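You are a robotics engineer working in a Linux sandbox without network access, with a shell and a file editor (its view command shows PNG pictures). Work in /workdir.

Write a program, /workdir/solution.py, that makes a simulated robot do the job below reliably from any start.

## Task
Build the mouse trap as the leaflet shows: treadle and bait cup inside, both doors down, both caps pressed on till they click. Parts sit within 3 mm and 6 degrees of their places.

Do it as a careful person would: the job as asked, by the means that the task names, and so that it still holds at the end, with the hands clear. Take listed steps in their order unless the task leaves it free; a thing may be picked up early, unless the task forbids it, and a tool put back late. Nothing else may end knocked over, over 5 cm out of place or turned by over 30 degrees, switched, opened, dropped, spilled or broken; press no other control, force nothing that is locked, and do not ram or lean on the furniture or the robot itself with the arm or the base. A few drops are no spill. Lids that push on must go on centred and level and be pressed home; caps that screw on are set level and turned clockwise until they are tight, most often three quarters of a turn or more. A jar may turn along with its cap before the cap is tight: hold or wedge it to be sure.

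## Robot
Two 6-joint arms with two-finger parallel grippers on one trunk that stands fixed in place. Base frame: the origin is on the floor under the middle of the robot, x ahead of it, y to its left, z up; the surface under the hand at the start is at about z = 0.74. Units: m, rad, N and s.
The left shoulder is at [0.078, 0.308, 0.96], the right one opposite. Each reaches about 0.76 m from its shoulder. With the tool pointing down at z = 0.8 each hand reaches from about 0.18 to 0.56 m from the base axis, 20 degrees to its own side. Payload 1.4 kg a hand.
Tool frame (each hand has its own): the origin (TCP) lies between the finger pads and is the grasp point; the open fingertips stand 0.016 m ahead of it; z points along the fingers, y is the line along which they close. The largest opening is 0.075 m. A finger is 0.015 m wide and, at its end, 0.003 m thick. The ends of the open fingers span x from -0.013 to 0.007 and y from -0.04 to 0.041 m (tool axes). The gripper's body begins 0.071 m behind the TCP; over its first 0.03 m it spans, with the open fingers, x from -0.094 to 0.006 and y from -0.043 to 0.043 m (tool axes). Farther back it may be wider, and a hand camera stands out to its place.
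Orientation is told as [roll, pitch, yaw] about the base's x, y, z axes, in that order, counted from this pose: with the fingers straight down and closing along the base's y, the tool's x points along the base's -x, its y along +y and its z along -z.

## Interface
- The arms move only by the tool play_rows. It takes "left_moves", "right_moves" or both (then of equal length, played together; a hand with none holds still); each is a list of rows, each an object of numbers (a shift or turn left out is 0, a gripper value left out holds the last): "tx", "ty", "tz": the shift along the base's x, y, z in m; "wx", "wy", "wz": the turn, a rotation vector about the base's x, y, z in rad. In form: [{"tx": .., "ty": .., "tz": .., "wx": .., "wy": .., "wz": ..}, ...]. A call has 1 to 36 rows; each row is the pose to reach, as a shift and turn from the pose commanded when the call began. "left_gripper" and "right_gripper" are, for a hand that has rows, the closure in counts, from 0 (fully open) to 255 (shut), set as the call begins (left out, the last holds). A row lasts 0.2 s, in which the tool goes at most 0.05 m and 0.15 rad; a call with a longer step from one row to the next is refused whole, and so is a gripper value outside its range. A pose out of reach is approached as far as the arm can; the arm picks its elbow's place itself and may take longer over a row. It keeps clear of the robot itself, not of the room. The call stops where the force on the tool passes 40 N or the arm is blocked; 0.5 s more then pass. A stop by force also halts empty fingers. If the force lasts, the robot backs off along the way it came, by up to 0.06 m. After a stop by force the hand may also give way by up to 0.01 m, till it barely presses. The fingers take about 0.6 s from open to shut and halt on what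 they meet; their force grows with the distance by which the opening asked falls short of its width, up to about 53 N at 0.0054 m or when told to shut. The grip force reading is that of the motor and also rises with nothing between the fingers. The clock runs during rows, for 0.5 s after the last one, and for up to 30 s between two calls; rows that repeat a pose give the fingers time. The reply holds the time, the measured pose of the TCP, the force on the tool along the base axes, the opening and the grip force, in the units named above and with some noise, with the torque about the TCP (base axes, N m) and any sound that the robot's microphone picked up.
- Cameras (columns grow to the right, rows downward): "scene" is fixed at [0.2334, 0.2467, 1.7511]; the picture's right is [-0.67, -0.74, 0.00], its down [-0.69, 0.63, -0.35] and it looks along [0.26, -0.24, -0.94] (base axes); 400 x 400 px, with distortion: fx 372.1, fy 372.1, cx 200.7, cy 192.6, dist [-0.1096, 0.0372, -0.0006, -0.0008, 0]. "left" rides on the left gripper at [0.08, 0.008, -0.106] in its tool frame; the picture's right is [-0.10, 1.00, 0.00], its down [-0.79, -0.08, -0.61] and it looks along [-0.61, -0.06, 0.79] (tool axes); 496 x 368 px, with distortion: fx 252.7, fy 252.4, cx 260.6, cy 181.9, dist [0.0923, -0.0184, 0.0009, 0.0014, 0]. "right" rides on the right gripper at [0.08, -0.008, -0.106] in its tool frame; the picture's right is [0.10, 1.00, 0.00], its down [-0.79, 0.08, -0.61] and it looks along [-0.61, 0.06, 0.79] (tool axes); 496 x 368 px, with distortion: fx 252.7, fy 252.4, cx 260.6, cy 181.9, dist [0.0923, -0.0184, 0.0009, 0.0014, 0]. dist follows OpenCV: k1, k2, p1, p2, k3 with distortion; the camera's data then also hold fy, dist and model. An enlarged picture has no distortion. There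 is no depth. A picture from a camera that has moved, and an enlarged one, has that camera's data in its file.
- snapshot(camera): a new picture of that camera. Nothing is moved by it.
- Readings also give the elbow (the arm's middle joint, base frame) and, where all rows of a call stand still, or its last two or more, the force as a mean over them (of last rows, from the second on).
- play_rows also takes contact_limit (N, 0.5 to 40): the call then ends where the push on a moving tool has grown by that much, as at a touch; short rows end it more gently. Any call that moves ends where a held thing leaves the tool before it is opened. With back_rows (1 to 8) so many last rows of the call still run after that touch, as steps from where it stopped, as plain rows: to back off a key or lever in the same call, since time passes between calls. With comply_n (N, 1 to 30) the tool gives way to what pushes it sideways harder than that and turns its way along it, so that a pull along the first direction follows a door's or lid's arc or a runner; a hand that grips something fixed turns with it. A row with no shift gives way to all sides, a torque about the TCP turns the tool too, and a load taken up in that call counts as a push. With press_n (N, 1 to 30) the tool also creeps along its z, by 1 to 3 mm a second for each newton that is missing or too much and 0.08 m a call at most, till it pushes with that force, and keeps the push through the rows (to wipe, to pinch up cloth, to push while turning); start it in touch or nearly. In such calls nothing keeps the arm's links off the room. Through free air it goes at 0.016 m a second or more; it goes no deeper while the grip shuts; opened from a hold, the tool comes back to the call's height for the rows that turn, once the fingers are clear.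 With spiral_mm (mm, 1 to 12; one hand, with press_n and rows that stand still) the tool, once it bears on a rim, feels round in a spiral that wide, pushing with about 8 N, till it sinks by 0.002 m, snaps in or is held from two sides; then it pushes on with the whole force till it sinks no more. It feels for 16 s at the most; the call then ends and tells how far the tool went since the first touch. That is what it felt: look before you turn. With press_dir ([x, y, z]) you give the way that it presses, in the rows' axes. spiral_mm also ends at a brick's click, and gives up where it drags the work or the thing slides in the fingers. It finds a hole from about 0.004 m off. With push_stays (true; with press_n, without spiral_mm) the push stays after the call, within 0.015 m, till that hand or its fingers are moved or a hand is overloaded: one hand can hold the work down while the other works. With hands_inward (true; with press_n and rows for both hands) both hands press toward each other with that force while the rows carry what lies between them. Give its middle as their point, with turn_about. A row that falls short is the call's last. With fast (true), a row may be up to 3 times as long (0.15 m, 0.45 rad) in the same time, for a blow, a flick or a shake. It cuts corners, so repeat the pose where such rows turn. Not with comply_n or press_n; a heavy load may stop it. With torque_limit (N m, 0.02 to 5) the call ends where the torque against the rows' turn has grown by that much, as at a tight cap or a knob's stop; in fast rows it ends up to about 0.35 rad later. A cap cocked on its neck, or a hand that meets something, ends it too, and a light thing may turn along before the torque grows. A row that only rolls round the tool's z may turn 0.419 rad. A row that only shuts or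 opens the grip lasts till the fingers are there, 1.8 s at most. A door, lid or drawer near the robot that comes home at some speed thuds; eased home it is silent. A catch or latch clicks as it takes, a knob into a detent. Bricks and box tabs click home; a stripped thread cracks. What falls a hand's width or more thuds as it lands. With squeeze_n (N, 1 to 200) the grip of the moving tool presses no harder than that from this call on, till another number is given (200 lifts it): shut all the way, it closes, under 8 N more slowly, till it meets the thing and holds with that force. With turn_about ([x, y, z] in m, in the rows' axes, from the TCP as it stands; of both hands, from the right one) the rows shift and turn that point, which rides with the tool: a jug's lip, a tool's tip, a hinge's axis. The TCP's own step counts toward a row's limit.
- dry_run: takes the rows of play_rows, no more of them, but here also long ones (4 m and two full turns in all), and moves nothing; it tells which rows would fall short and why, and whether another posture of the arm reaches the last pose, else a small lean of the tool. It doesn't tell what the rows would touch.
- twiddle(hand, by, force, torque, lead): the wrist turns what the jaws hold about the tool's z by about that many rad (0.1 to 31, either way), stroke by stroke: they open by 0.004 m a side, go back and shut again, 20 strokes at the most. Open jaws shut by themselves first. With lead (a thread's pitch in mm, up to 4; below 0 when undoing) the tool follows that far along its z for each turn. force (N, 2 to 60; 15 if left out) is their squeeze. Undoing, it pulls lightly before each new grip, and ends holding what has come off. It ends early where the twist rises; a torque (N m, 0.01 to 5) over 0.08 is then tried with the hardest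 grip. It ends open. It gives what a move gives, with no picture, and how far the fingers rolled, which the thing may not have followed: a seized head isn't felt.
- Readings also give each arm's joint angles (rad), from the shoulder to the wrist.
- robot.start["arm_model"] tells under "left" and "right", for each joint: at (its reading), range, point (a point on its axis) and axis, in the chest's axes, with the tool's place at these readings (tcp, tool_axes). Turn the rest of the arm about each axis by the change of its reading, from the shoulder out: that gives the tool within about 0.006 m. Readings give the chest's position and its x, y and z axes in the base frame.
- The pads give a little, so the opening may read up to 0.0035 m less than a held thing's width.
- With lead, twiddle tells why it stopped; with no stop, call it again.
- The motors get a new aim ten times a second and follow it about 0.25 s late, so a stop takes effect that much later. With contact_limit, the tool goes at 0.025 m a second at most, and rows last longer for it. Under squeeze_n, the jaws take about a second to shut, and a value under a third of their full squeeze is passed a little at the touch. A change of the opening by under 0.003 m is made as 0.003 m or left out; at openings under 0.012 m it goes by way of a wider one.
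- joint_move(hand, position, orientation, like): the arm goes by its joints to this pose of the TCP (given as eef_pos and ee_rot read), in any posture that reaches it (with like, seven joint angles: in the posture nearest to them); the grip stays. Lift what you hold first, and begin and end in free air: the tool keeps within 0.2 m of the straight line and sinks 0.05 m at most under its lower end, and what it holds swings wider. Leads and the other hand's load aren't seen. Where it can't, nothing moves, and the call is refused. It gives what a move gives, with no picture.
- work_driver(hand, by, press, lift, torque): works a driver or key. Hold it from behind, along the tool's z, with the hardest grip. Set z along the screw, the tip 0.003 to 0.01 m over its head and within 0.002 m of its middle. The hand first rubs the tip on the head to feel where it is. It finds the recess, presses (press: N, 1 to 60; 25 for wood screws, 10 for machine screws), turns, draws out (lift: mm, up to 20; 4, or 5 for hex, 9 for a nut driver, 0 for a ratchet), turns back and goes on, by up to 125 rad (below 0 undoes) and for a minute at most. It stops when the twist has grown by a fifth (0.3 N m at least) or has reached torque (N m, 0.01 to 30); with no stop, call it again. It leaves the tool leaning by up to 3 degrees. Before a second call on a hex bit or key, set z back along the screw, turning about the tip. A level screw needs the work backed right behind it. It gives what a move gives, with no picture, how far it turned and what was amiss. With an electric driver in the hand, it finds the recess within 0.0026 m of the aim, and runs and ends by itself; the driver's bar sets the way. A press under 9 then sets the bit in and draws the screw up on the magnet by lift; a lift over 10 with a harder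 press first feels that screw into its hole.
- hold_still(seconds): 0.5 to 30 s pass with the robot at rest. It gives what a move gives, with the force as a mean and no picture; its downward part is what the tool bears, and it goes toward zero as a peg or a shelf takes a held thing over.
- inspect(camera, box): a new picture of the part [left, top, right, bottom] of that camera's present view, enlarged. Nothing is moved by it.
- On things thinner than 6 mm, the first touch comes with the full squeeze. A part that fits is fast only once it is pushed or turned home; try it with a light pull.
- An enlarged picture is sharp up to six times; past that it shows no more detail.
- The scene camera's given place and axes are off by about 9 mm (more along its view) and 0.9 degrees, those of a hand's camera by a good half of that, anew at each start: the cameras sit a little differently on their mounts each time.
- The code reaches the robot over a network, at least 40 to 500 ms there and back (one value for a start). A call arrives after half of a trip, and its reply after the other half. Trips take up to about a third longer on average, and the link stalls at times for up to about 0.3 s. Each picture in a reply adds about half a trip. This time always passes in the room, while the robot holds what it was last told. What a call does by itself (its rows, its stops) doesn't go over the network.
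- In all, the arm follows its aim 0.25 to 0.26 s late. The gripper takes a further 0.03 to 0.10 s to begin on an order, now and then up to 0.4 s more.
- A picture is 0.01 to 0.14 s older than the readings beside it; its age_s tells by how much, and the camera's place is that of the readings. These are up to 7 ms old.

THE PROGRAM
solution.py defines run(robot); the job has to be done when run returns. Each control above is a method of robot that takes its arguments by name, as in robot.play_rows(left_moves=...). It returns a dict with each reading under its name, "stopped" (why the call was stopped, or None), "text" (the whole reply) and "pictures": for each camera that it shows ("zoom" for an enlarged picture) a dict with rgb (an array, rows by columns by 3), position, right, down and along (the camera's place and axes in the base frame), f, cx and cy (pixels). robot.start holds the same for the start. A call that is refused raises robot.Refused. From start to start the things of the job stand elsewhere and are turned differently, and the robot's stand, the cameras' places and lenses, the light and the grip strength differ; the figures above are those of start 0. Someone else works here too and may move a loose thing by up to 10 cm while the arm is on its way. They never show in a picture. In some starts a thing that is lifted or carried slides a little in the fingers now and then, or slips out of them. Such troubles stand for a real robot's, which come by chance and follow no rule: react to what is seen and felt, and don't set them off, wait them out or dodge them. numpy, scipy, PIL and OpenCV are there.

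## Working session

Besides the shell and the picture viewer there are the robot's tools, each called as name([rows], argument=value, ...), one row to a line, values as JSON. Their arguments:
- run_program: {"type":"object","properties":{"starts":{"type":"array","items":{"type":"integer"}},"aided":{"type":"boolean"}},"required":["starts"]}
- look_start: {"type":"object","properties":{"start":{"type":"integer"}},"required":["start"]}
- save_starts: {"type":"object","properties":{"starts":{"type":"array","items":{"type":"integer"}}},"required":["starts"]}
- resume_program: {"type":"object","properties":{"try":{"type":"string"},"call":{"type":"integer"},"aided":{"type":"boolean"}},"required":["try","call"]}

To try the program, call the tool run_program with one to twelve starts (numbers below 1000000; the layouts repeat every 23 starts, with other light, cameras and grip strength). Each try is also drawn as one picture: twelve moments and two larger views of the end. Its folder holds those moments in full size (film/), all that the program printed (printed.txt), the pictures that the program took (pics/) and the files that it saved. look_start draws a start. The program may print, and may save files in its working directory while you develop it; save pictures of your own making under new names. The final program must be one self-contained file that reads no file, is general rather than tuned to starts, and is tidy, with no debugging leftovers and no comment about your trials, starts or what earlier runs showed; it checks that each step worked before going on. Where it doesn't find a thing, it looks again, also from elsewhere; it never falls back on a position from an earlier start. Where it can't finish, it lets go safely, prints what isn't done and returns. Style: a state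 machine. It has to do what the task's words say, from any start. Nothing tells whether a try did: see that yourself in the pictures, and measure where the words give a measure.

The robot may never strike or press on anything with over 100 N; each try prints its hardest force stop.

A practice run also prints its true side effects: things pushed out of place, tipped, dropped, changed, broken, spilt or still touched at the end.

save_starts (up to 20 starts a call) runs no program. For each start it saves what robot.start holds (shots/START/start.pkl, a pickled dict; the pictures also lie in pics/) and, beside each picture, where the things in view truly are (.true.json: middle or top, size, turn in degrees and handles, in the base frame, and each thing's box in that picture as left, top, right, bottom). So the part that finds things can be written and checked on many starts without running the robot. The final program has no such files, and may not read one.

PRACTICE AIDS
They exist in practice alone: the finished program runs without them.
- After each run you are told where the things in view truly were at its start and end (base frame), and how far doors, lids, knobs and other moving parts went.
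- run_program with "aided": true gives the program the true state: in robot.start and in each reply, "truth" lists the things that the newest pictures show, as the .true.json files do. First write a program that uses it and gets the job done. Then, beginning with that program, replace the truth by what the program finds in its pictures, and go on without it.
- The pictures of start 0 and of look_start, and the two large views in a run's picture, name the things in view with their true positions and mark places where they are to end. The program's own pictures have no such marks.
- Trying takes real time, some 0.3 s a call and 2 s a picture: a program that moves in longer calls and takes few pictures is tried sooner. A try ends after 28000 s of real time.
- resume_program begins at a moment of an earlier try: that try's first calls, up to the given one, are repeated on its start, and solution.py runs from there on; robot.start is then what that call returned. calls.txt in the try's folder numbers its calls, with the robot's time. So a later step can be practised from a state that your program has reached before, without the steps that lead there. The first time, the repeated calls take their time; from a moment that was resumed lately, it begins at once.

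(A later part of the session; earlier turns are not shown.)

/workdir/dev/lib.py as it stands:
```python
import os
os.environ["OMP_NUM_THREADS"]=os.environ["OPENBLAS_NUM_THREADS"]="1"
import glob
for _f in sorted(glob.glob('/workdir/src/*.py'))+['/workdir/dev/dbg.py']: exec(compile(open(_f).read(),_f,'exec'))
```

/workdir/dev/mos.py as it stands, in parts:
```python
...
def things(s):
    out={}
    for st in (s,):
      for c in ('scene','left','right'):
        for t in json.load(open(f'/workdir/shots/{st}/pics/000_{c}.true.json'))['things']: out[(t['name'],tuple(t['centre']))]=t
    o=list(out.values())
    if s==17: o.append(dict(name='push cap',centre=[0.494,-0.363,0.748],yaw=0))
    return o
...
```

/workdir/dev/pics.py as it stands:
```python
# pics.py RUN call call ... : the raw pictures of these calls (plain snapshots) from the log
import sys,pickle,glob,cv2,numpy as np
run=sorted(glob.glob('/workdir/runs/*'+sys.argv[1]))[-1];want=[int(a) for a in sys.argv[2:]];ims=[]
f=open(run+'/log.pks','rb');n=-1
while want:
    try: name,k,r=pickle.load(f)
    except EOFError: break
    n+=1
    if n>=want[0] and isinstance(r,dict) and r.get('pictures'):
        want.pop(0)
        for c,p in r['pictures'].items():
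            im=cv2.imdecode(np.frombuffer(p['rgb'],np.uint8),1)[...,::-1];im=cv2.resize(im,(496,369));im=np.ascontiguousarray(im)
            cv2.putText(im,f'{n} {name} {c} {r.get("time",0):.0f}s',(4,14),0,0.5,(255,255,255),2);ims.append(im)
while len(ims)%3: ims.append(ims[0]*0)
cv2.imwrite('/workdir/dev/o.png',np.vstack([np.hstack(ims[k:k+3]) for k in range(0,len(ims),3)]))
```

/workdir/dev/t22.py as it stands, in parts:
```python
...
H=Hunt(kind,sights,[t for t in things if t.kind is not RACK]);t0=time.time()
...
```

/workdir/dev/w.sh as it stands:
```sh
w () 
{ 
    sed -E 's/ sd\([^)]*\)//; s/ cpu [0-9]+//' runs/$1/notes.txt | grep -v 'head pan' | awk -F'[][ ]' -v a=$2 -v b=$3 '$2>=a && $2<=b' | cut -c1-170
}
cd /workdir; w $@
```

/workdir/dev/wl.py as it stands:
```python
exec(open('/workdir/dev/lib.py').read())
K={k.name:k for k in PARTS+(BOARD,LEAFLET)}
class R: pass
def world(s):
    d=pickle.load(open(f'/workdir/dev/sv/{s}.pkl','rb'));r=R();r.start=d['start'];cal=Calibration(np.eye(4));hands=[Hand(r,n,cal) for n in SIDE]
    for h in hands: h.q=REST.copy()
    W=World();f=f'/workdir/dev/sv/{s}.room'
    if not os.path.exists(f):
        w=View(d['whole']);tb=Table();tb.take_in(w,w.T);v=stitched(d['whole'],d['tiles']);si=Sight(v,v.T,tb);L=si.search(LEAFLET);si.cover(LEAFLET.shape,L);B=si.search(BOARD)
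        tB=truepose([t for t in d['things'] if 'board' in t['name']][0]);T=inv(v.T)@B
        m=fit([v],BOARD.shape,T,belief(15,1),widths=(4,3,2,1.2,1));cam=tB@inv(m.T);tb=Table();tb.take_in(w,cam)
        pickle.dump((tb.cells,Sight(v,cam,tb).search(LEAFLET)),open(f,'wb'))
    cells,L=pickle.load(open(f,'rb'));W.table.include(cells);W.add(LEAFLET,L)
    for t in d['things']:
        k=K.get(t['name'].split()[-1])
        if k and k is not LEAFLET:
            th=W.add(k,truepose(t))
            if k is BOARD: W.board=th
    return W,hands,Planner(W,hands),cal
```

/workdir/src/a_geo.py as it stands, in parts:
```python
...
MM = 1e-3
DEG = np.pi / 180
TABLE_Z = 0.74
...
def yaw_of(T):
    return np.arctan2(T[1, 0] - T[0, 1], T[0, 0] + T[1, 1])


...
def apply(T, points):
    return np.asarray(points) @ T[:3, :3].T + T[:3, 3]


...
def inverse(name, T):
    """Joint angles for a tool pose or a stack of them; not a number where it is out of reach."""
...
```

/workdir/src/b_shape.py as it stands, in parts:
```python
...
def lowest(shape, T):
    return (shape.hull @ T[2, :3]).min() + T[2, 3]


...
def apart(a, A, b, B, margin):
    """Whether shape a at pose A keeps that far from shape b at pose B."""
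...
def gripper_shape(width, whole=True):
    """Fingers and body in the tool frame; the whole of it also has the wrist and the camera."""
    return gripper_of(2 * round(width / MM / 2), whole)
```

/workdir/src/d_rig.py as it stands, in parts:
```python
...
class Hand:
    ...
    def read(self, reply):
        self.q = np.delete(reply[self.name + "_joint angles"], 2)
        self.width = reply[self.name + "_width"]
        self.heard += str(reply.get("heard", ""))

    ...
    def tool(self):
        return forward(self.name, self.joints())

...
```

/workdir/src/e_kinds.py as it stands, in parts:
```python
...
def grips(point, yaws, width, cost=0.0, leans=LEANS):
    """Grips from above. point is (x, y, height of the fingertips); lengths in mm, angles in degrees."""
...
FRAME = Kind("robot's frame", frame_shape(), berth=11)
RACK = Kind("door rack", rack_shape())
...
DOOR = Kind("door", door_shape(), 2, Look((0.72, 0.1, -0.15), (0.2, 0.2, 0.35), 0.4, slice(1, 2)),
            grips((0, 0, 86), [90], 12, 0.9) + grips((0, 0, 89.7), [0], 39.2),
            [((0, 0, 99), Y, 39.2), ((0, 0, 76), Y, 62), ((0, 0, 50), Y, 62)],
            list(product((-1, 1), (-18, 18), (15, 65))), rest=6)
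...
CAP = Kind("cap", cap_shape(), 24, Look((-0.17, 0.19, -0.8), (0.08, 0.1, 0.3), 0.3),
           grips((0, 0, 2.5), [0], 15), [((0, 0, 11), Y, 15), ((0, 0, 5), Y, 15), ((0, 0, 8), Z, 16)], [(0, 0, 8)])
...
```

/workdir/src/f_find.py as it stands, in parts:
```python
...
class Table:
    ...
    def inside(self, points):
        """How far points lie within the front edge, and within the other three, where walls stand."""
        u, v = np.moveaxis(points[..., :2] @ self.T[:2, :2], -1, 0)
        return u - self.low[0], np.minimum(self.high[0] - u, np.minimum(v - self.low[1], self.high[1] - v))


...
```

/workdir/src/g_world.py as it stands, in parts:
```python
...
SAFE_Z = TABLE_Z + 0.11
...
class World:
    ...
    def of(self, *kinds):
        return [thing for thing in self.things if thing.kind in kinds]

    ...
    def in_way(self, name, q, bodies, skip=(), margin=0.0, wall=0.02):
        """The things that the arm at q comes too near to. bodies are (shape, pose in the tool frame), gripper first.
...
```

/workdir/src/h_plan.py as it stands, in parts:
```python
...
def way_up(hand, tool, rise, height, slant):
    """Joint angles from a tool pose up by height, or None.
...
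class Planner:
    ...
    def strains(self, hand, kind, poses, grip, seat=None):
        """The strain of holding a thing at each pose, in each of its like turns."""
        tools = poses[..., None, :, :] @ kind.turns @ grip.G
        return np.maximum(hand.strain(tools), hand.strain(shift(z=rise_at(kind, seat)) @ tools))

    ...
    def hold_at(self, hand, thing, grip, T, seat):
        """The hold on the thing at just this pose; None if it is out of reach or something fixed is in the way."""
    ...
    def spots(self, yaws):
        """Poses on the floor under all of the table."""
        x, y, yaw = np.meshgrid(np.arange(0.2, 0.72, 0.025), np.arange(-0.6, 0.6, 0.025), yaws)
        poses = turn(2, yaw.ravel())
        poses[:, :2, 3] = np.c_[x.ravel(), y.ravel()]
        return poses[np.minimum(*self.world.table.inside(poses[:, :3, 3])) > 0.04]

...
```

```bash
cd /workdir/dev; sed -n 300,325p ../src/b_shape.py; cat > t36.py <<'E'
exec(open('/workdir/dev/wl.py').read())
W,hands,P,cal=world(10)
cap=min(W.of(CAP),key=lambda t:t.T[0,3]);print(cap.T[:3,3])
h=hands[1]
GG=grips((0,0,2.5),[0],15,0,(-62,-54,-46,-41,-36,-30,-25,-15))
for x in (0.175,0.17,0.165,0.16):
  cap.T[0,3]=x;print(x)
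  for g in GG:
    st=P.strains(h,CAP,cap.T,g);o=[]
    for k,s in enumerate(st):
        if not np.isfinite(s): o.append('-');continue
        T=cap.T@CAP.turns[k];tool=T@g.G
        if P.hold_at(h,cap,g,T,None): o.append('O');continue
        q=inverse(h.name,tool);hit=W.in_way(h.name,q,[(gripper_shape(0.034),np.eye(4))],[cap])
        if not hit: o.append('u')
        else:
            gs=gripper_shape(0.034)
            if apply(tool,gs.corners[-1])[:,2].min()<TABLE_Z+0.008: o.append('t')
            elif not apart(gs,tool,FRAME.shape,np.eye(4),0.011): o.append('f' if not apart(gs,tool,FRAME.shape,np.eye(4),0.004) else 'b')
            else: o.append(hit[0].kind.name[0].upper())
    print('%4.0f'%(np.arcsin(g.G[0,2])/DEG),' '.join(o))
E
timeout 300 python t36.py
```

```text
        far = [(-4.68, b * w, 16.1), (-17.2, b * w, 2), (-32.63, b * (w + 1.05), -15)]
        for k in range(2):
            s.edge(near[k], near[k + 1], X, (-0.6, 0.8 * b, 0))
            s.edge(far[k], far[k + 1], -b * Y, unit(Z - X))
        s.edge((6, b * (w + 0.3), 16.41), (6, b * (w + 2.52), 16.41), X, Z, weight=3)
    return s.done()


@lru_cache(maxsize=None)
def gripper_of(opening, whole):
    s, w = Shape(), opening / 2
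    levels = [(16.4, -4.7, 2.9), (-11, -29, 7.6), (-30, -50, 15.5), (-47, -86, 29), (-63, -90, 29)]
    for b in (-1, 1):
        for pair in zip(levels, levels[1:]):
            s.solid([(x, b * y, z) for z, far, thick in pair for x in (far, 6.5) for y in (w, w + thick)])
    s.box((-94, 7), (-50, 50), (-90, -56), weight=0)
    if whole:
        s.lathe((-44, 0, -195), Z, [(32, 0), (32, 105)], seen=False)
        s.box((-20, 80), (-14, 14), (-123, -110), weight=0)
        s.solid([(88 + x, y, -117 + z) for y in (-21, 21) for x, z in [(17, 0), (-17, 0), (0, 17), (0, -17)]])
    return s.done()


def gripper_shape(width, whole=True):
    """Fingers and body in the tool frame; the whole of it also has the wrist and the camera."""
    return gripper_of(2 * round(width / MM / 2), whole)
[ 0.175 -0.27   0.74 ]
0.175
 -62 f f f f b R R R R R b f f f f f f f f f - f f f
 -54 f f f f b R R R R R b f f f f f f f f f - f f f
 -46 f f f f b R R R R R b f f f f f f f - - - - - f
 -41 f f f f f b R R R b f f f f f f f f - - - - - f
 -36 f f f f f b u O u b f f f f f f f - - - - - - -
 -30 f f f f f b u u u b f f f f f f f - - - - - - -
 -25 f f f f f f u u u b f f f f f f f - - - - - - -
 -15 - f f f f f b f b f f f f f f f - - - - - - - -
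0.17
 -62 f f f f b R R R R R b f f f f f f f f f - f f f
 -54 f f f f f R R R R R f f f f f f f f f f - f f f
 -46 f f f f f b R R R b f f f f f f f f - - - - - f
 -41 f f f f f b R R R b f f f f f f f f - - - - - f
 -36 f f f f f b u u u b f f f f f f f - - - - - - -
 -30 f f f f f f D u u f f f f f f f f - - - - - - -
 -25 - f f f f f b u b f f f f f f f - - - - - - - -
 -15 - f f f f f f f f f f f f f f f - - - - - - - -
0.165
 -62 f f f f b R R R R R b f f f f f f f f f - f f f
 -54 f f f f f R R R R b f f f f f f f f f f - f f f
 -46 f f f f f b R R R b f f f f f f f f f - - - f f
 -41 f f f f f b R R R b f f f f f f f f - - - - - f
 -36 f f f f f f b u b f f f f f f f f - - - - - - -
 -30 f f f f f f b u b f f f f f f f f - - - - - - -
 -25 - f f f f f b u b f f f f f f f - - - - - - - -
 -15 - f f f f f f f f f f f f f f f - - - - - - - -
0.16
 -62 f f f f f b R R R R f f f f f f f f f f - f f f
 -54 f f f f f b R R R b f f f f f f f f f f - f f f
 -46 f f f f f b R R R b f f f f f f f f f - - - f f
 -41 f f f f f f b R b f f f f f f f f f - - - - - f
 -36 f f f f f f b u b f f f f f f f f f - - - - - -
 -30 f f f f f f f u f f f f f f f f f - - - - - - -
 -25 - f f f f f f b f f f f f f f f - - - - - - - -
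 -15 - - f f f f f f f f f f f f f f - - - - - - - -
```

```bash
cd /workdir/dev; ls ../runs/036_start125 ../runs/036_start105 | head -40; tail -12 ../runs/036_start125/notes.txt | cut -c1-200
```

```text
../runs/036_start105:
calls.txt
film
film.png
hunts
log.pks
notes.txt
ov
pics
printed.txt
solution.py

../runs/036_start125:
calls.txt
film
film.png
hunts
log.pks
notes.txt
ov
pics
printed.txt
solution.py
[1001 1534s] SURVEY cpu 477
[1012 1541s]  stock ['cap'] missing []
[1012 1541s] PLAN cpu 478
[1012 1541s]  forget cap
[1012 1541s] PLAN cpu 490
[1012 1541s] SURVEY cpu 490
[1022 1541s]  stock ['cap'] missing []
[1022 1541s] PLAN cpu 491
[1022 1541s]  forget cap
[1022 1541s] GIVE_UP cpu 503
[1024 1577s]  grip 74.9 -> 74.9
[1026 1581s]  grip 24.7 -> 24.7
```

```bash
cd /workdir/dev; cat > t36.py <<'E'
exec(open('/workdir/dev/wl.py').read())
W,hands,P,cal=world(10)
for t in W.things: print(t.kind.name,t.T[:2,3].round(3),'%.0f'%(yaw_of(t.T)/DEG))
for d in W.of(DOOR): W.things.remove(d)
cap=min(W.of(CAP),key=lambda t:t.T[0,3]);print(cap.T[:3,3])
h=hands[1]
GG=grips((0,0,2.5),[0],15,0,(-46,-41,-36,-30,-25,-20,-15))
for fb,rb in (11,4),(7,3),(5.5,2):
 FRAME.berth=fb*MM;RACK.berth=rb*MM
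 for x in (0.17,0.165,0.16):
  cap.T[0,3]=x;print(fb,x,end=' ')
  for g in GG:
    st=P.strains(h,CAP,cap.T,g);o=[]
    for k,s in enumerate(st):
        if np.isfinite(s) and P.hold_at(h,cap,g,cap.T@CAP.turns[k],None): o.append(k)
    print('%4.0f'%(np.arcsin(g.G[0,2])/DEG),o,end='')
  print()
E
timeout 500 python t36.py; grep -n "def rack_shape" -A12 ../src/b_shape.py
```

```text
robot's frame [0. 0.] 0
leaflet [ 0.63  -0.343] -135
board [ 0.422 -0.182] 20
treadle [ 0.295 -0.086] 25
cup [ 0.491 -0.011] -111
tunnel [ 0.603 -0.071] -6
handle [ 0.426 -0.362] 139
guide [0.653 0.074] -149
door [ 0.254 -0.397] -135
door rack [ 0.254 -0.397] -135
guide [0.536 0.071] -117
door [ 0.214 -0.436] -135
door rack [ 0.214 -0.436] -135
cap [ 0.175 -0.27 ] -105
cap [ 0.254 -0.14 ] -11
[ 0.175 -0.27   0.74 ]
11 0.17  -46 [] -41 [] -36 [] -30 [] -25 [] -20 [] -15 []
11 0.165  -46 [] -41 [] -36 [] -30 [] -25 [] -20 [] -15 []
11 0.16  -46 [] -41 [] -36 [] -30 [] -25 [] -20 [] -15 []
7 0.17  -46 [] -41 [] -36 [7] -30 [7] -25 [7] -20 [] -15 []
7 0.165  -46 [] -41 [] -36 [] -30 [] -25 [] -20 [] -15 []
7 0.16  -46 [] -41 [] -36 [] -30 [] -25 [] -20 [] -15 []
5.5 0.17  -46 [] -41 [] -36 [7] -30 [7] -25 [7] -20 [7] -15 []
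5.5 0.165  -46 [] -41 [] -36 [7] -30 [] -25 [] -20 [] -15 []
5.5 0.16  -46 [] -41 [] -36 [] -30 [] -25 [] -20 [] -15 []
265:def rack_shape():
266-    """The part of the rack that is round one door, in that door's frame."""
267-    s = Shape()
268-    s.box((-28, 28), (-44, 44), (-6, 25), weight=0)
269-    return s.done()
270-
271-
272-def leaflet_shape():
273-    """The sheet leans back towards +y on a stand; the origin is under the middle of the two."""
274-    s = Shape(12.0)
275-    sheet = [(-210, -96.5, 2), (210, -96.5, 2), (210, 52, 263), (-210, 52, 263)]
276-    face = unit(np.array([0, -261, 148.5]))
277-    s.block([corner - depth * face for corner in sheet for depth in (0, 1)], weight=0)
```

View /workdir/runs/036_start125/film.png

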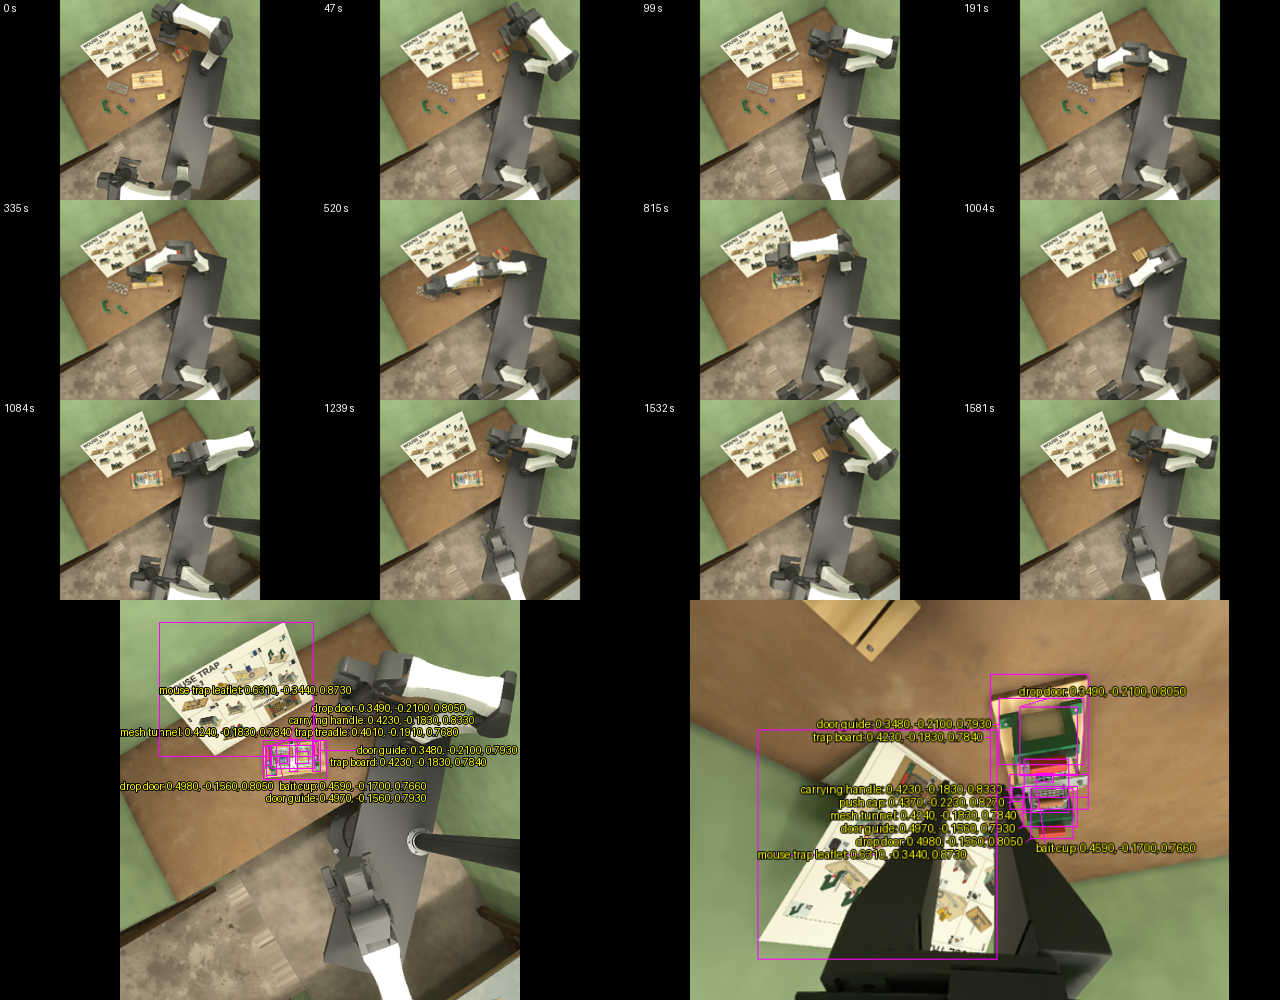

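```bash
cd /workdir/dev; cat > t36.py <<'E'
exec(open('/workdir/dev/wl.py').read())
W,hands,P,cal=world(10)
for d in W.of(DOOR): W.things.remove(d)
cap=min(W.of(CAP),key=lambda t:t.T[0,3])
h=hands[1]
GG=grips((0,0,2.5),[0],15,0,(-36,-30,-25))
for x in (0.17,0.165):
  cap.T[0,3]=x
  for g in GG:
    for k in (6,7,8):
        T=cap.T@CAP.turns[k];tool=T@g.G;gs=gripper_shape(0.034)
        height=SAFE_Z-min(lowest(gs,tool),0.74)
        print(x,'%4.0f'%(np.arcsin(g.G[0,2])/DEG),k,'z',tool[:3,2].round(2),'x',tool[:3,0].round(2),end=' ')
        for sl in 0.7,0,1.3:
            way=way_up(h,tool,0.025,height,sl)
            if way is None: print('None',end=' ');continue
            print(''.join((W.in_way(h.name,q,[(gs,np.eye(4))],[cap])+[None])[0].kind.name[0] if W.in_way(h.name,q,[(gs,np.eye(4))],[cap]) else '.' for q in way),end=' ')
        print()
E
timeout 500 python t36.py; grep -n "def within_limits" -A14 ../src/a_geo.py;grep -n "def tool_pose" -A6 ../src/a_geo.py
```

```text
0.17  -36 6 z [-0.57  0.15 -0.81] x [-0.78  0.21  0.59] .rrr... .rrrrrr .rrr... 
0.17  -36 7 z [-0.59  0.   -0.81] x [-0.81  0.    0.59] ..rr... ..rrrrr ..r.... 
0.17  -36 8 z [-0.57 -0.15 -0.81] x [-0.78 -0.21  0.59] .rrr... .rrrrrr .rrr... 
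0.17  -30 6 z [-0.48  0.13 -0.87] x [-0.84  0.22  0.5 ] drrrr.. drrrrrr drrr... 
0.17  -30 7 z [-0.5   0.   -0.87] x [-0.87  0.    0.5 ] ..rr... ..rrrrr ..r.... 
0.17  -30 8 z [-0.48 -0.13 -0.87] x [-0.84 -0.22  0.5 ] .rrrr.. .rrrrrr .rrr... 
0.17  -25 6 z [-0.41  0.11 -0.91] x [-0.88  0.23  0.42] rrrrr.. rrrrrrr rrrr... 
0.17  -25 7 z [-0.42  0.   -0.91] x [-0.91  0.    0.42] ..rr... ..rrrrr ..r.... 
0.17  -25 8 z [-0.41 -0.11 -0.91] x [-0.88 -0.23  0.42] rrrrr.. rrrrrrr rrrr... 
0.165  -36 6 z [-0.57  0.15 -0.81] x [-0.78  0.21  0.59] rrrrr.. rrrrrrr rrrr... 
0.165  -36 7 z [-0.59  0.   -0.81] x [-0.81  0.    0.59] .rrr... .rrrrrr .rr.... 
0.165  -36 8 z [-0.57 -0.15 -0.81] x [-0.78 -0.21  0.59] rrrrr.. rrrrrrr rrrr... 
0.165  -30 6 z [-0.48  0.13 -0.87] x [-0.84  0.22  0.5 ] rrrrr.. rrrrrrr rrrr... 
0.165  -30 7 z [-0.5   0.   -0.87] x [-0.87  0.    0.5 ] .rrrr.. .rrrrrr .rrr... 
0.165  -30 8 z [-0.48 -0.13 -0.87] x [-0.84 -0.22  0.5 ] rrrrr.. rrrrrrr rrrr... 
0.165  -25 6 z [-0.41  0.11 -0.91] x [-0.88  0.23  0.42] rrrrrr. rrrrrrr rrrr... 
0.165  -25 7 z [-0.42  0.   -0.91] x [-0.91  0.    0.42] .rrrr.. .rrrrrr .rrr... 
0.165  -25 8 z [-0.41 -0.11 -0.91] x [-0.88 -0.23  0.42] rrrrrr. rrrrrrr rrrr... 
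145:def within_limits(q, spare, elbow):
146-    return (q > LOW + spare).all(-1) & (q < HIGH - spare).all(-1) & (q[..., 2] > elbow)
147-
148-
149-def gravity_load(name, q):
150-    """Torque of the arm's weight on each joint, in N m."""
151-    frames = links(name, q)[:4]
152-    centres = [apply(T, c) for T, c in zip(frames, [(0, 0, 0.13), (-0.05, 0, 0.12), (0, 0, 0.05), (0, 0, 0.06)])]
153-    axes = [T[:3, 1] for T in frames[:3]] + [-SIDE[name] * frames[3][:3, 0]]
154-    load = np.zeros(6)
155-    for j, (T, axis) in enumerate(zip(frames, axes)):
156-        arm = sum(weight * (c - T[:3, 3]) for weight, c in zip((14.4, 9.6, 7.8, 7.4)[j:], centres[j:]))
157-        load[j + 1] = arm[0] * axis[1] - arm[1] * axis[0]
158-    return load
159-
161:def tool_pose(p, yaw=0.0, lean=0.0):
162-    """The tool at p, its camera behind it as seen along yaw, its fingers leaning ahead by lean."""
163-    return flat(*p, yaw) @ turn(1, -lean) @ DOWN
164-
165-
166-# Balls that cover the arm: frame (as in links), centre and radius.
167-BALLS = ([(0, (0, 0, z), 0.046) for z in (0, 0.07, 0.14, 0.2, 0.264)]
```

```bash
cd /workdir/dev; ./w.sh 036_start105 400 640 | cut -c1-170 | head -90; ls ../runs/036_start105/hunts | head -50 | tr '\n' ' '
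```

```text
[405 620s]  descend 2.9 (0.38 0.18 2.93 | 0.07 -0.20 0.15) lags [-0.8, 0.9, 0.6, 1.5, 2.2, 1.7, 2.2, 2.9] F [0.8, -0.6, 7.7]
[407 620s]  held #95 q0.75 n281 d(-0.53 0.06 -0.01 | 0.03 0.37 0.21) w15.2 
[407 620s]  board #96 q0.71 n1691 d(-0.84 -0.37 0.15 | 0.09 0.06 0.02) 
[407 620s]   off (-0.60 0.16 -0.15 | 0.21 -0.09 -0.17) side 0.78 up -0.15 F [0.8, -0.6, 7.7]
[407 620s] RELEASE
[408 622s]  forget guide
[409 624s]  grip 26.0 -> 26.0
[410 626s] CHECK
[412 626s]  board #97 q0.69 n2513 d(-0.81 0.91 -0.03 | 0.05 0.15 -0.33) 
[412 626s]  built guide #98 q0.78 n349 d(0.38 -0.26 -0.44 | -0.21 -0.19 -0.68) ok
[413 630s] PLAN
[413 630s] MOVE guide left lean 12 w16 cost 0.0 0.6 [0.4852 0.3767] -> seat
[413 630s] APPROACH
[414 634s]  grip 35.0 -> 35.2
[417 636s]  loose #99 q0.74 n329 d(-0.59 0.09 -2.21 | -0.46 0.17 0.58) 
[417 636s] GRASP
[418 641s]  settle (-1.57 -0.70 -0.57 | 0.24 0.63 0.16) looks 0
[419 641s]  loose #100 q0.73 n273 d(-1.64 0.81 -2.59 | -0.40 0.20 0.25) 
[420 643s]  settle (-0.24 -2.15 -0.78 | 0.04 -0.13 -0.03) looks 1
[421 643s]  loose #101 q0.73 n271 d(-0.05 0.14 -2.54 | -0.37 0.44 0.21) 
[422 645s]  settle (1.24 -0.30 -0.83 | 0.28 -0.09 -0.05) looks 2
[423 645s]  loose #102 q0.75 n286 d(0.06 0.21 -2.61 | -0.39 0.36 0.03) 
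[430 653s]  descend -0.1 (1.04 0.60 -0.08 | 0.18 -0.17 -0.01) lags [-0.8, -0.5, 0.8, 1.1, 1.2, 1.4, 2.1, -0.1] F [-0.4, 0.2, 1.4]
[431 656s]  grip 0.0 -> 15.2
[431 656s] LIFT
[433 658s]  held #103 q0.73 n273 d(0.38 0.27 0.38 | 0.05 -0.36 0.31) w15.2 
[433 658s] CARRY
[436 668s]  board #104 q0.72 n1212 d(-0.63 -1.25 1.95 | -0.17 0.23 0.10) 
[437 668s]  held #105 q0.74 n232 d(-0.09 0.04 -0.13 | -0.00 0.11 -0.14) w15.2 
[438 672s] STOP stopped in row 12 (left hand): the held thing left the tool; the commanded pose is now the measured one
[438 672s] TROUBLE the guide has slipped out of the fingers
[438 672s] RECOVER
[438 672s]  forget guide
[440 676s] FIND_BOARD
[452 680s]  scene board 
[455 692s]  board #106 q0.67 n963 d(-0.13 0.98 0.56 | 0.09 -0.08 0.20) 
[455 692s] VERIFY
[458 693s]  board #107 q0.66 n1662 d(0.89 1.19 -0.44 | 0.22 -0.14 0.19) 
[458 693s]  built treadle #108 q0.81 n194 d(-0.20 -0.64 -0.23 | 0.24 0.40 -0.15) ok
[460 693s]  board #109 q0.66 n1787 d(0.51 0.93 0.52 | 0.20 -0.09 0.18) 
[460 693s]  built cup #110 q0.81 n107 d(-0.35 -0.10 -0.11 | 0.69 -0.26 -0.00) ok
[462 693s]  board #111 q0.68 n1510 d(0.39 0.91 0.54 | 0.11 -0.12 -0.02) 
[462 693s]  built guide #112 q0.82 n158 d(-1.05 -0.21 -1.32 | -0.16 -0.03 -0.06) ok
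[462 693s] PLAN
[462 693s] HUNT
[464 698s]  board #113 q0.67 n1111 d(-0.07 -0.81 0.13 | -0.03 -0.17 -0.29) 
[476 705s]  board #114 q0.59 n1088 d(2.19 1.27 0.19 | 0.06 -0.20 -0.06) 
[488 711s]  board #115 q0.58 n784 d(-0.13 2.23 -2.74 | 0.26 0.24 0.10) 
[498 711s]  HUNTED 2 guide [(300, 0.7), (300, 0.7), (300, 0.7), (300, 0.7)] at [ 0.343 -0.105  0.766] up [ 0.97 -0.   -0.24] low -1.0
[498 711s] PLAN
[498 711s] MOVE guide right lean 55 w10 cost 0.4 0.5 [ 0.3432 -0.1047] -> [ 0.375 -0.425]
[498 711s] APPROACH
[499 746s]  grip 20.2 -> 20.0
[501 748s]  loose #116 q0.75 n268 d(-0.95 0.29 -0.87 | 0.01 -0.94 0.41) 
[501 748s] GRASP
[502 752s]  settle (-0.21 0.14 -0.16 | -0.12 -0.01 -0.25) looks 0
[503 752s]  loose #117 q0.67 n360 d(-0.86 1.53 0.41 | -0.28 -0.43 -0.30) 
[510 760s]  descend 1.1 (-0.26 0.00 1.10 | 0.13 -0.03 -0.02) lags [-0.2, 0.0, -0.0, 1.3, 1.2, 2.0, 1.2, 1.1] F [-0.2, -0.3, -0.3]
[511 762s]  grip 0.0 -> 9.6
[511 762s] LIFT
[513 764s]  held #118 q0.69 n252 d(-0.02 0.09 -0.50 | 0.02 -0.05 -0.25) w9.6 
[513 764s] CARRY
[515 774s] SET_DOWN
[516 776s]  settle (1.41 1.60 0.63 | 0.00 -0.31 -0.03) looks 0
[517 776s]  held #119 q0.68 n252 d(0.01 -0.10 0.06 | -0.13 0.04 0.11) w9.6 
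[532 792s]  descend 11.8 (1.45 -0.22 11.78 | 0.36 1.33 -0.97) lags [-0.3, -0.5, -0.7, -1.0, -0.7, -0.9, 1.2, 7.2] F [-1.6, 6.0, 17.7]
[532 792s] RELEASE
[534 796s]  grip 29.2 -> 29.6
[537 803s]  forget guide
[537 803s] PLAN
[537 803s] HUNT
[539 806s]  board #120 q0.64 n146 d(-1.95 3.59 -1.29 | 0.45 0.20 0.07) 
[551 815s]  board #121 q0.00 n0 d(0.00 0.00 0.00 | 0.00 0.00 0.00) FAIL
[563 821s]  board #122 q0.63 n960 d(-1.67 0.84 -3.90 | -0.02 0.49 0.22) 
[573 821s]  HUNTED 3 guide [(0, 0.19), (0, 0.19), (0, 0.24), (0, 0.17)] NONE
[576 862s]  board #123 q0.00 n0 d(0.00 0.00 0.00 | 0.00 0.00 0.00) FAIL
[588 871s]  board #124 q0.00 n0 d(0.00 0.00 0.00 | 0.00 0.00 0.00) FAIL
[600 877s]  board #125 q0.00 n0 d(0.00 0.00 0.00 | 0.00 0.00 0.00) FAIL
[610 877s]  HUNTED 4 guide [(0, 0.0), (0, 0.0), (0, 0.35), (0, 0.31)] NONE
[625 923s]  board #126 q0.00 n0 d(0.00 0.00 0.00 | 0.00 0.00 0.00) FAIL
[637 931s]  board #127 q0.00 n0 d(0.00 0.00 0.00 | 0.00 0.00 0.00) FAIL
1.jpg 1.pkl 10.jpg 10.pkl 11.jpg 11.pkl 12.jpg 12.pkl 13.jpg 13.pkl 14.jpg 14.pkl 15.jpg 15.pkl 16.jpg 16.pkl 17.jpg 17.pkl 18.jpg 18.pkl 19.jpg 19.pkl 2.jpg 2.pkl 20.jpg 20.pkl 21.jpg 21.pkl 22.jpg 22.pkl 23.jpg 23.pkl 24.jpg 24.pkl 3.jpg 3.pkl 4.jpg 4.pkl 5.jpg 5.pkl 6.jpg 6.pkl 7.jpg 7.pkl 8.jpg 8.pkl 9.jpg 9.pkl 
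```

View /workdir/runs/036_start105/hunts/3.jpg

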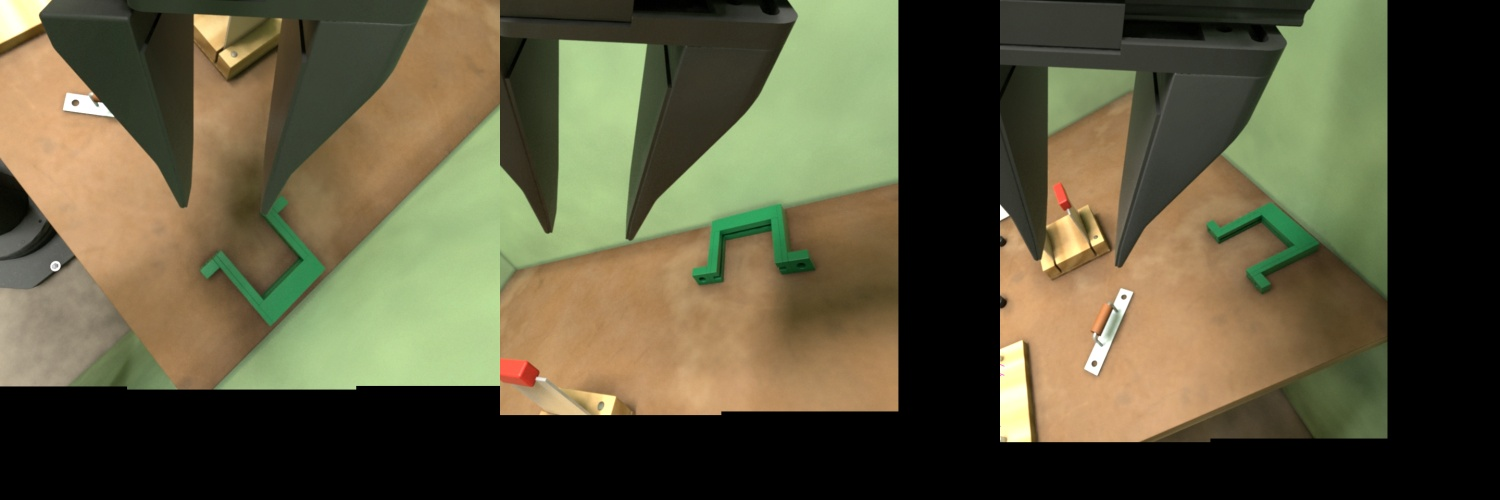

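```bash
cd /workdir/dev; cat xh.py | head -40; grep -n "hunts" *.py | head; grep -n "Hunt" -A22 trace.py | head -60
```

```text
BOARD=board_shape()
def see_fingers(h,first):
    cal=h.calibration;view=h.picture([150,110,370,274]);shape=finger_outline(h.width)
    ex=cal.expect(lambda:inv(h.mount()));T=ex[0]
    if first: T=glided(view,shape,T,slide(view,shape,T,50)[0],Z)
    m=fit([view],shape,T,np.linalg.inv(ex[2]),widths=(8,5,3,2,1.2,1) if first else (3,2,1.2,1),mean=ex[0])
    cal.absorb(ex,m)
def see_board(h,learn=True,tag=''):
    cal=h.calibration;v=h.picture([90,20,430,270])
    ex=cal.expect(lambda:inv(h.camera())@cal.board(),h.name)
    scr=[(gripper_shape(h.width,False),inv(h.mount()),2*MM)]
    off,sc=slide(v,BOARD,ex[0],120,scr,3.0)
    m=fit([v],BOARD,swung(v,BOARD,ex[0],off),np.linalg.inv(ex[2]) if learn else belief(30,10),scr,(12,10,8,6,4,2.5,1.5,1,0.8),ex[0])
    qt=inverse(h.name,cal.board()@inv(m.T)@inv(h.mount()))
    if learn and m.quality>0.5: cal.absorb(ex,m)
    note(tag,'q %.2f'%m.quality,mmdeg(inv(ex[0])@m.T),'dq',np.round((qt-h.joints())*1e3,1),'lag',np.round((h.q-h.aim)*1e3))
    return cal.board()@inv(m.T)@inv(h.mount())
def go(h,T,stride=0.035,**k):
    return h.play(h.steps([h.reading(inverse(h.name,T))],stride),**k)
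t22.py:3:d=pickle.load(open(glob.glob(f'/workdir/runs/*{sys.argv[1]}*/hunts/{sys.argv[2]}.pkl')[0],'rb'))
t23.py:4:for f in sorted(glob.glob('/workdir/runs/*/hunts/*.pkl')):
t23.py:10:    if f.endswith('77/hunts/3.pkl'): ref=np.array([0.35,-0.15,0.75])
t23.py:11:    print(f[14:-4].replace('/hunts',''),d['kind'],[round(np.linalg.norm(s-ref)/MM) for s in sp] if ref is not None else ('none',len(sp)),flush=True)
trace.py:79:    _os.makedirs('hunts', exist_ok=True); _G['h'] = _G.get('h', 0) + 1
trace.py:87:    cv2.imwrite('hunts/%d.jpg' % _G['h'], np.hstack(ims))
trace.py:89:        sights=[dict(png=cv2.imencode('.png', g.view.rgb)[1].tobytes(), blind=cv2.imencode('.png', g.view.blind)[1].tobytes(), f=g.view.f, centre=g.view.centre, camera=g.camera) for g in s.sights]), open('hunts/%d.pkl' % _G['h'], 'wb'))
92:_wrap(Hunt, 'judged', lambda s, r, T: _G['js'].append(r))
93:_wrap(Hunt, 'search', _hunt)
94-_wrap(Job, '__init__', lambda s, r, robot: _G.update(job=s))
```

```bash
cd /workdir/dev; cat t22.py; cat t23.py; sed -n 74,92p trace.py; cat lib.py | head -30; ls ../runs/*/hunts/*.pkl | wc -l
```

```text
# replay a saved hunt: t22.py RUN N
exec(open('/workdir/dev/wl.py').read())
d=pickle.load(open(glob.glob(f'/workdir/runs/*{sys.argv[1]}*/hunts/{sys.argv[2]}.pkl')[0],'rb'))
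KK={**K,'door rack':RACK};kind=K[d['kind']];tb=Table();tb.include(d['table'])
things=[Thing(KK[n],T) for n,T in d['things']];board=[t for t in things if t.kind is BOARD][0]
board.shape=joined([(BOARD.shape,np.eye(4))]+[(K[n].shape,T) for n,T in d['built']])
sights=[]
for g in d['sights']:
    rgb=cv2.imdecode(np.frombuffer(g['png'],np.uint8),1)
    v=View(dict(rgb=rgb,f=g['f'],cx=g['centre'][0],cy=g['centre'][1],position=g['camera'][:3,3],right=g['camera'][:3,0],down=g['camera'][:3,1],along=g['camera'][:3,2]))
    v.blind=cv2.imdecode(np.frombuffer(g['blind'],np.uint8),0)
    sights.append(Sight(v,g['camera'],tb,[t for t in things if t.kind is not BOARD and t.kind is not RACK],[board]))
H=Hunt(kind,sights,[t for t in things if t.kind is not RACK]);t0=time.time()
print('near',d['near'].round(3),[s.round(3) for s in islice(H.spots(d['near']),6)])
js=[];oj=H.judged
H.judged=lambda T:(js.append(oj(T)),js[-1])[1]
T=H.search(d['near'],d['likely']);js.sort(key=lambda j:-j[0])
print(None if T is None else (T[:3,3].round(3),T[2,:3].round(2)),[(round(j[0]),round(j[1],2),j[2][:3,3].round(3)) for j in js[:3]],time.time()-t0)
import sys,glob
src=open('/workdir/dev/t22.py').read().split("print('near'")[0].split('\n')
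exec(src[1]);body='\n'.join(src[3:])
for f in sorted(glob.glob('/workdir/runs/*/hunts/*.pkl')):
    d=pickle.load(open(f,'rb'))
    try: exec(body)
    except Exception as e: print(f,repr(e));continue
    sp=list(islice(H.spots(d["near"]),4))
    ref=apply(d['T'],H.middle) if d['T'] is not None else None
    if f.endswith('77/hunts/3.pkl'): ref=np.array([0.35,-0.15,0.75])
    print(f[14:-4].replace('/hunts',''),d['kind'],[round(np.linalg.norm(s-ref)/MM) for s in sp] if ref is not None else ('none',len(sp)),flush=True)
import re as _re, inspect as _ins
for _n, _f in list(vars(Job).items()):
    if callable(_f) and _f.__code__.co_argcount == 1 and not hasattr(_f, '__wrapped__') and _n not in ('run', 'off_goal', 'astray') and not _ins.isgeneratorfunction(_f): _state(_n)

def _hunt(s, r, near, likely=()):
    _os.makedirs('hunts', exist_ok=True); _G['h'] = _G.get('h', 0) + 1
    js = sorted(_G['js'], key=lambda j: -j[0]); _G['js'] = []
    ims = []
    for v in s.views:
        T = js[0][2] if js else None
        im = _draw(v, s.kind.shape, T, s.screens) if T is not None else v.rgb[::-1, ::-1, ::-1].copy()
        c = v.size - v.pixels(apply(v.at, apply(T, s.kind.shape.middle) if r is not None else np.r_[near[:2], 0.76])); h = 250 if r is not None else 480
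        ims.append(cv2.resize(window(im, c - h, c + h), (500, 500), interpolation=cv2.INTER_AREA))
    cv2.imwrite('hunts/%d.jpg' % _G['h'], np.hstack(ims))
    _pk.dump(dict(kind=s.kind.name, near=near, likely=likely, T=r, table=(t := s.sights[0].table).cells, things=[(th.kind.name, th.T) for th in _G['job'].world.things[1:]], built=[(st.kind.name, T) for st, T in _G['job'].world.built.items()],
        sights=[dict(png=cv2.imencode('.png', g.view.rgb)[1].tobytes(), blind=cv2.imencode('.png', g.view.blind)[1].tobytes(), f=g.view.f, centre=g.view.centre, camera=g.camera) for g in s.sights]), open('hunts/%d.pkl' % _G['h'], 'wb'))
    note(' HUNTED', _G['h'], s.kind.name, [(round(float(j[0])), round(float(j[1]), 2)) for j in js[:4]], 'NONE' if r is None else 'at %s up %s low %.1f' % (r[:3, 3].round(3), r[2, :3].round(2), (lowest(s.kind.shape, r) - TABLE_Z) / MM) + _truth(_G['job'].robot, s.kind, r))
_G['js'] = []
_wrap(Hunt, 'judged', lambda s, r, T: _G['js'].append(r))
import os
os.environ["OMP_NUM_THREADS"]=os.environ["OPENBLAS_NUM_THREADS"]="1"
import glob
for _f in sorted(glob.glob('/workdir/src/*.py'))+['/workdir/dev/dbg.py']: exec(compile(open(_f).read(),_f,'exec'))
130
```

```bash
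cd /workdir/dev; cat > t37.py <<'E'
import sys
src=open('/workdir/dev/t22.py').read().split("print('near'")[0]
exec(src)
print('near',d['near'].round(3),[s.round(3) for s in islice(H.spots(d['near']),8)])
print(tb.low,tb.high,yaw_of(tb.T)/DEG, tb.inside(np.array([0.38,-0.445,0])))
ims=[]
for s,e in zip(H.sights,H.evidence):
    ims.append(cv2.resize(np.uint8(127+127*e),(500,371))[::-1,::-1]);print(s.wood)
cv2.imwrite('o.png',np.hstack(ims))
E
python t37.py 036_start105 3
```

```text
near [ 0.375 -0.427  0.779] [array([ 0.378, -0.463,  0.787]), array([ 0.498, -0.488,  0.795]), array([ 0.271, -0.447,  0.809])]
[ 0.25  -0.495] [0.845 0.69 ] 0.0 (np.float64(0.13), np.float64(0.050000004768371575))
[ 0.2242 -0.329   4.5405]
[ 0.2303 -0.3545  4.6135]
[ 0.2368 -0.3268  4.7525]
```

View /workdir/dev/o.png

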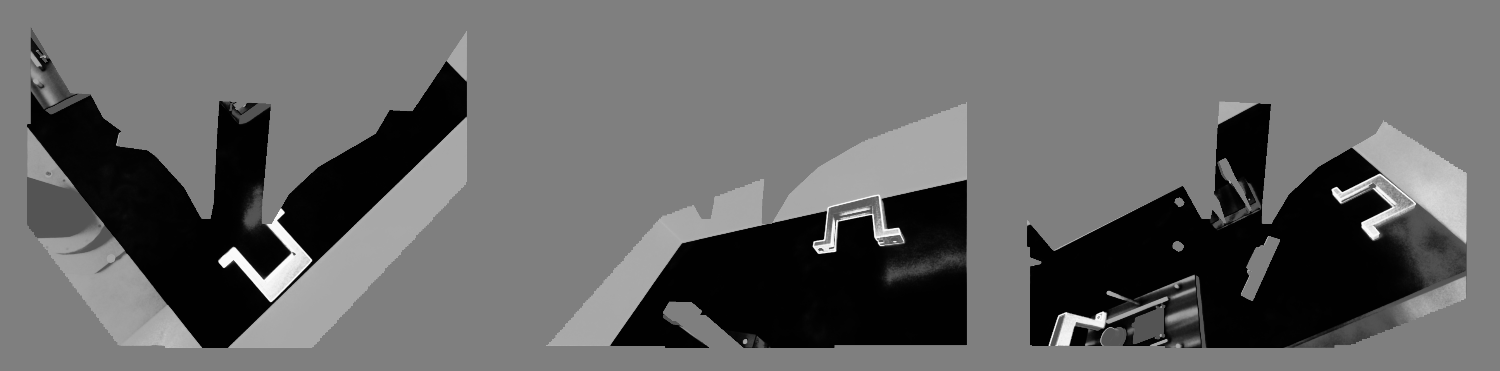

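```bash
cd /workdir/dev; sed -n 530,541p ../runs/036_start105/calls.txt | cut -c1-220; python pics.py 036_start105 513 517 537 2>&1 | tail -3
```

```text
530 790.4 s play_rows
531 791.5 s play_rows
532 792.5 s play_rows
533 793.8 s play_rows
534 796.1 s play_rows
535 798.7 s play_rows
536 802.8 s play_rows
537 803.0 s inspect
538 806.1 s play_rows
539 806.2 s inspect
540 806.6 s snapshot
541 806.8 s inspect
```

View /workdir/dev/o.png

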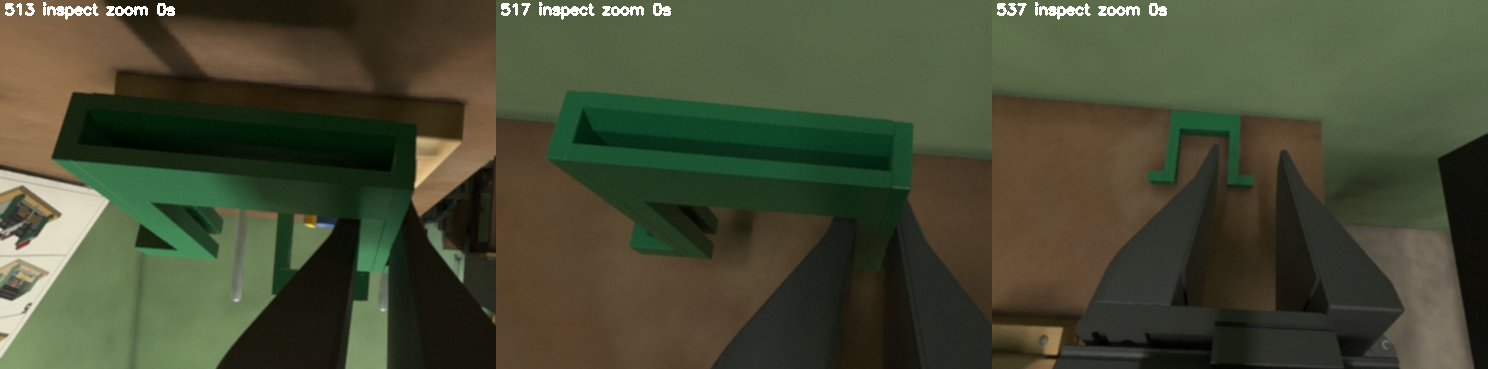

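```bash
cd /workdir/dev; cat t33.py; cat rp.py | head -40; grep -n "def guide_shape" -A22 ../src/b_shape.py
```

```text
import sys
src=open('/workdir/dev/rp.py').read().replace("pickle.dump(_out,open(_run_dir+'/fits.pkl','wb'));print(len(_out))","")
exec(src)
j=_job[0];W=j.world
print([(t.kind.name,t.T[:2,3].round(3)) for t in W.things])
pickle.dump(dict(things=[(t.kind.name,t.T) for t in W.things[1:]],built=[(LEAFLET_STEPS.index(s),T) for s,T in W.built.items()],cells=W.table.cells,x=j.calibration.x),open('/workdir/dev/sv/state_%s_%s.pkl'%tuple(sys.argv[1:3]),'wb'))
"""replay: python dev/rp.py RUN  -> RUN/fits.pkl with the inputs of every traced fit"""
import os,sys,pickle,glob
os.environ["OMP_NUM_THREADS"]=os.environ["OPENBLAS_NUM_THREADS"]="1"
_run_dir=sorted(glob.glob('/workdir/runs/*'+sys.argv[1]))[-1]
os.makedirs('/tmp/rp'+sys.argv[1],exist_ok=True);os.chdir('/tmp/rp'+sys.argv[1])
exec(compile(open(_run_dir+'/solution.py').read(),_run_dir+'/solution.py','exec'))
def _records():
    f=open(_run_dir+'/log.pks','rb')
    while True:
        try: name,k,r=pickle.load(f)
        except Exception: return
        if isinstance(r,dict):
            for p in r.get('pictures',{}).values(): p['rgb']=cv2.imdecode(np.frombuffer(p['rgb'],np.uint8),1)
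        yield name,k,r
class _End(BaseException): pass
class Replay:
    class Refused(Exception): pass
    def __init__(s): s.it=_records();s.start=next(s.it)[2];s.truth=s.start.get('truth')
    def __getattr__(s,name):
        def call(**k):
            rec=next(s.it,None)
            if rec is None or rec[0]!=name or _G['n']>=_last: raise _End
            _G['n']+=1;r=rec[2]
            if isinstance(r,str): raise s.Refused(r)
            if r.get('truth'): s.truth=r['truth']
            if 'time' in r: _G['t']=r['time']
            return r
        return call
_last=int(sys.argv[2]) if len(sys.argv)>2 else 1e9
_out=[];_shot0=_shot;_job=[]
_init=Job.__init__
def _i(s,r): _job.append(s);_init(s,r)
Job.__init__=_i
def _shot(tag):
    r=_shot0(tag);m=_G.get('last');j=_job[0]
    if m is not None and tag in('held','loose','built'):
        views,shape,screens,mean=m.dbg;h=j.pick.hand
        kind=[k.name for k in PARTS if k.shape is shape]
        def ref(s):
            for k in PARTS+(BOARD,RACK,LEAFLET):
205:def guide_shape():
206-    s = Shape(3.0, GREEN)
207-    for b in (-1, 1):
208-        s.box((-8, 8), (b * 32.2, b * 36.4), (0, GUIDE_TOP))
209-        s.box((-8, 8), (b * 36.4, b * 52), (0, 9.6))
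210-        s.circle((0, b * 44, 9.6), Z, 3.4)
211-        s.box((b * 4.2, b * 8), (-26.2, 26.2), (57.8, GUIDE_TOP))
212-        for a in (-1, 1):
213-            s.box((a * 4.2, a * 8), (b * 26.2, b * 32.2), (0, GUIDE_TOP))
214-    return s.done()
215-
216-
217-def tunnel_shape():
218-    s = Shape(3.0, GREY)
219-    x, y, z, r = 68.8, 26.7, 58.3, 1.25
220-    s.box((-70, 70), (-28, 28), (56.8, TUNNEL_TOP), weight=0)
221-    for b in (-1, 1):
222-        s.box((-70, 70), (b * 25.3, b * 28), (0, TUNNEL_TOP), weight=0)
223-        s.rod((3 - x, b * y, z - 0.3), (x - 3, b * y, z - 0.3), r, 0.5)
224-        s.rod((3 - x, b * y, r), (x - 3, b * y, r), r, 0.5)
225-        s.rod((b * x, 3 - y, z), (b * x, y - 3, z), r, 2)
226-        for a in (-1, 1):
227-            s.rod((a * x, b * y, 3), (a * x, b * y, z - 3), r, 1.2)
```

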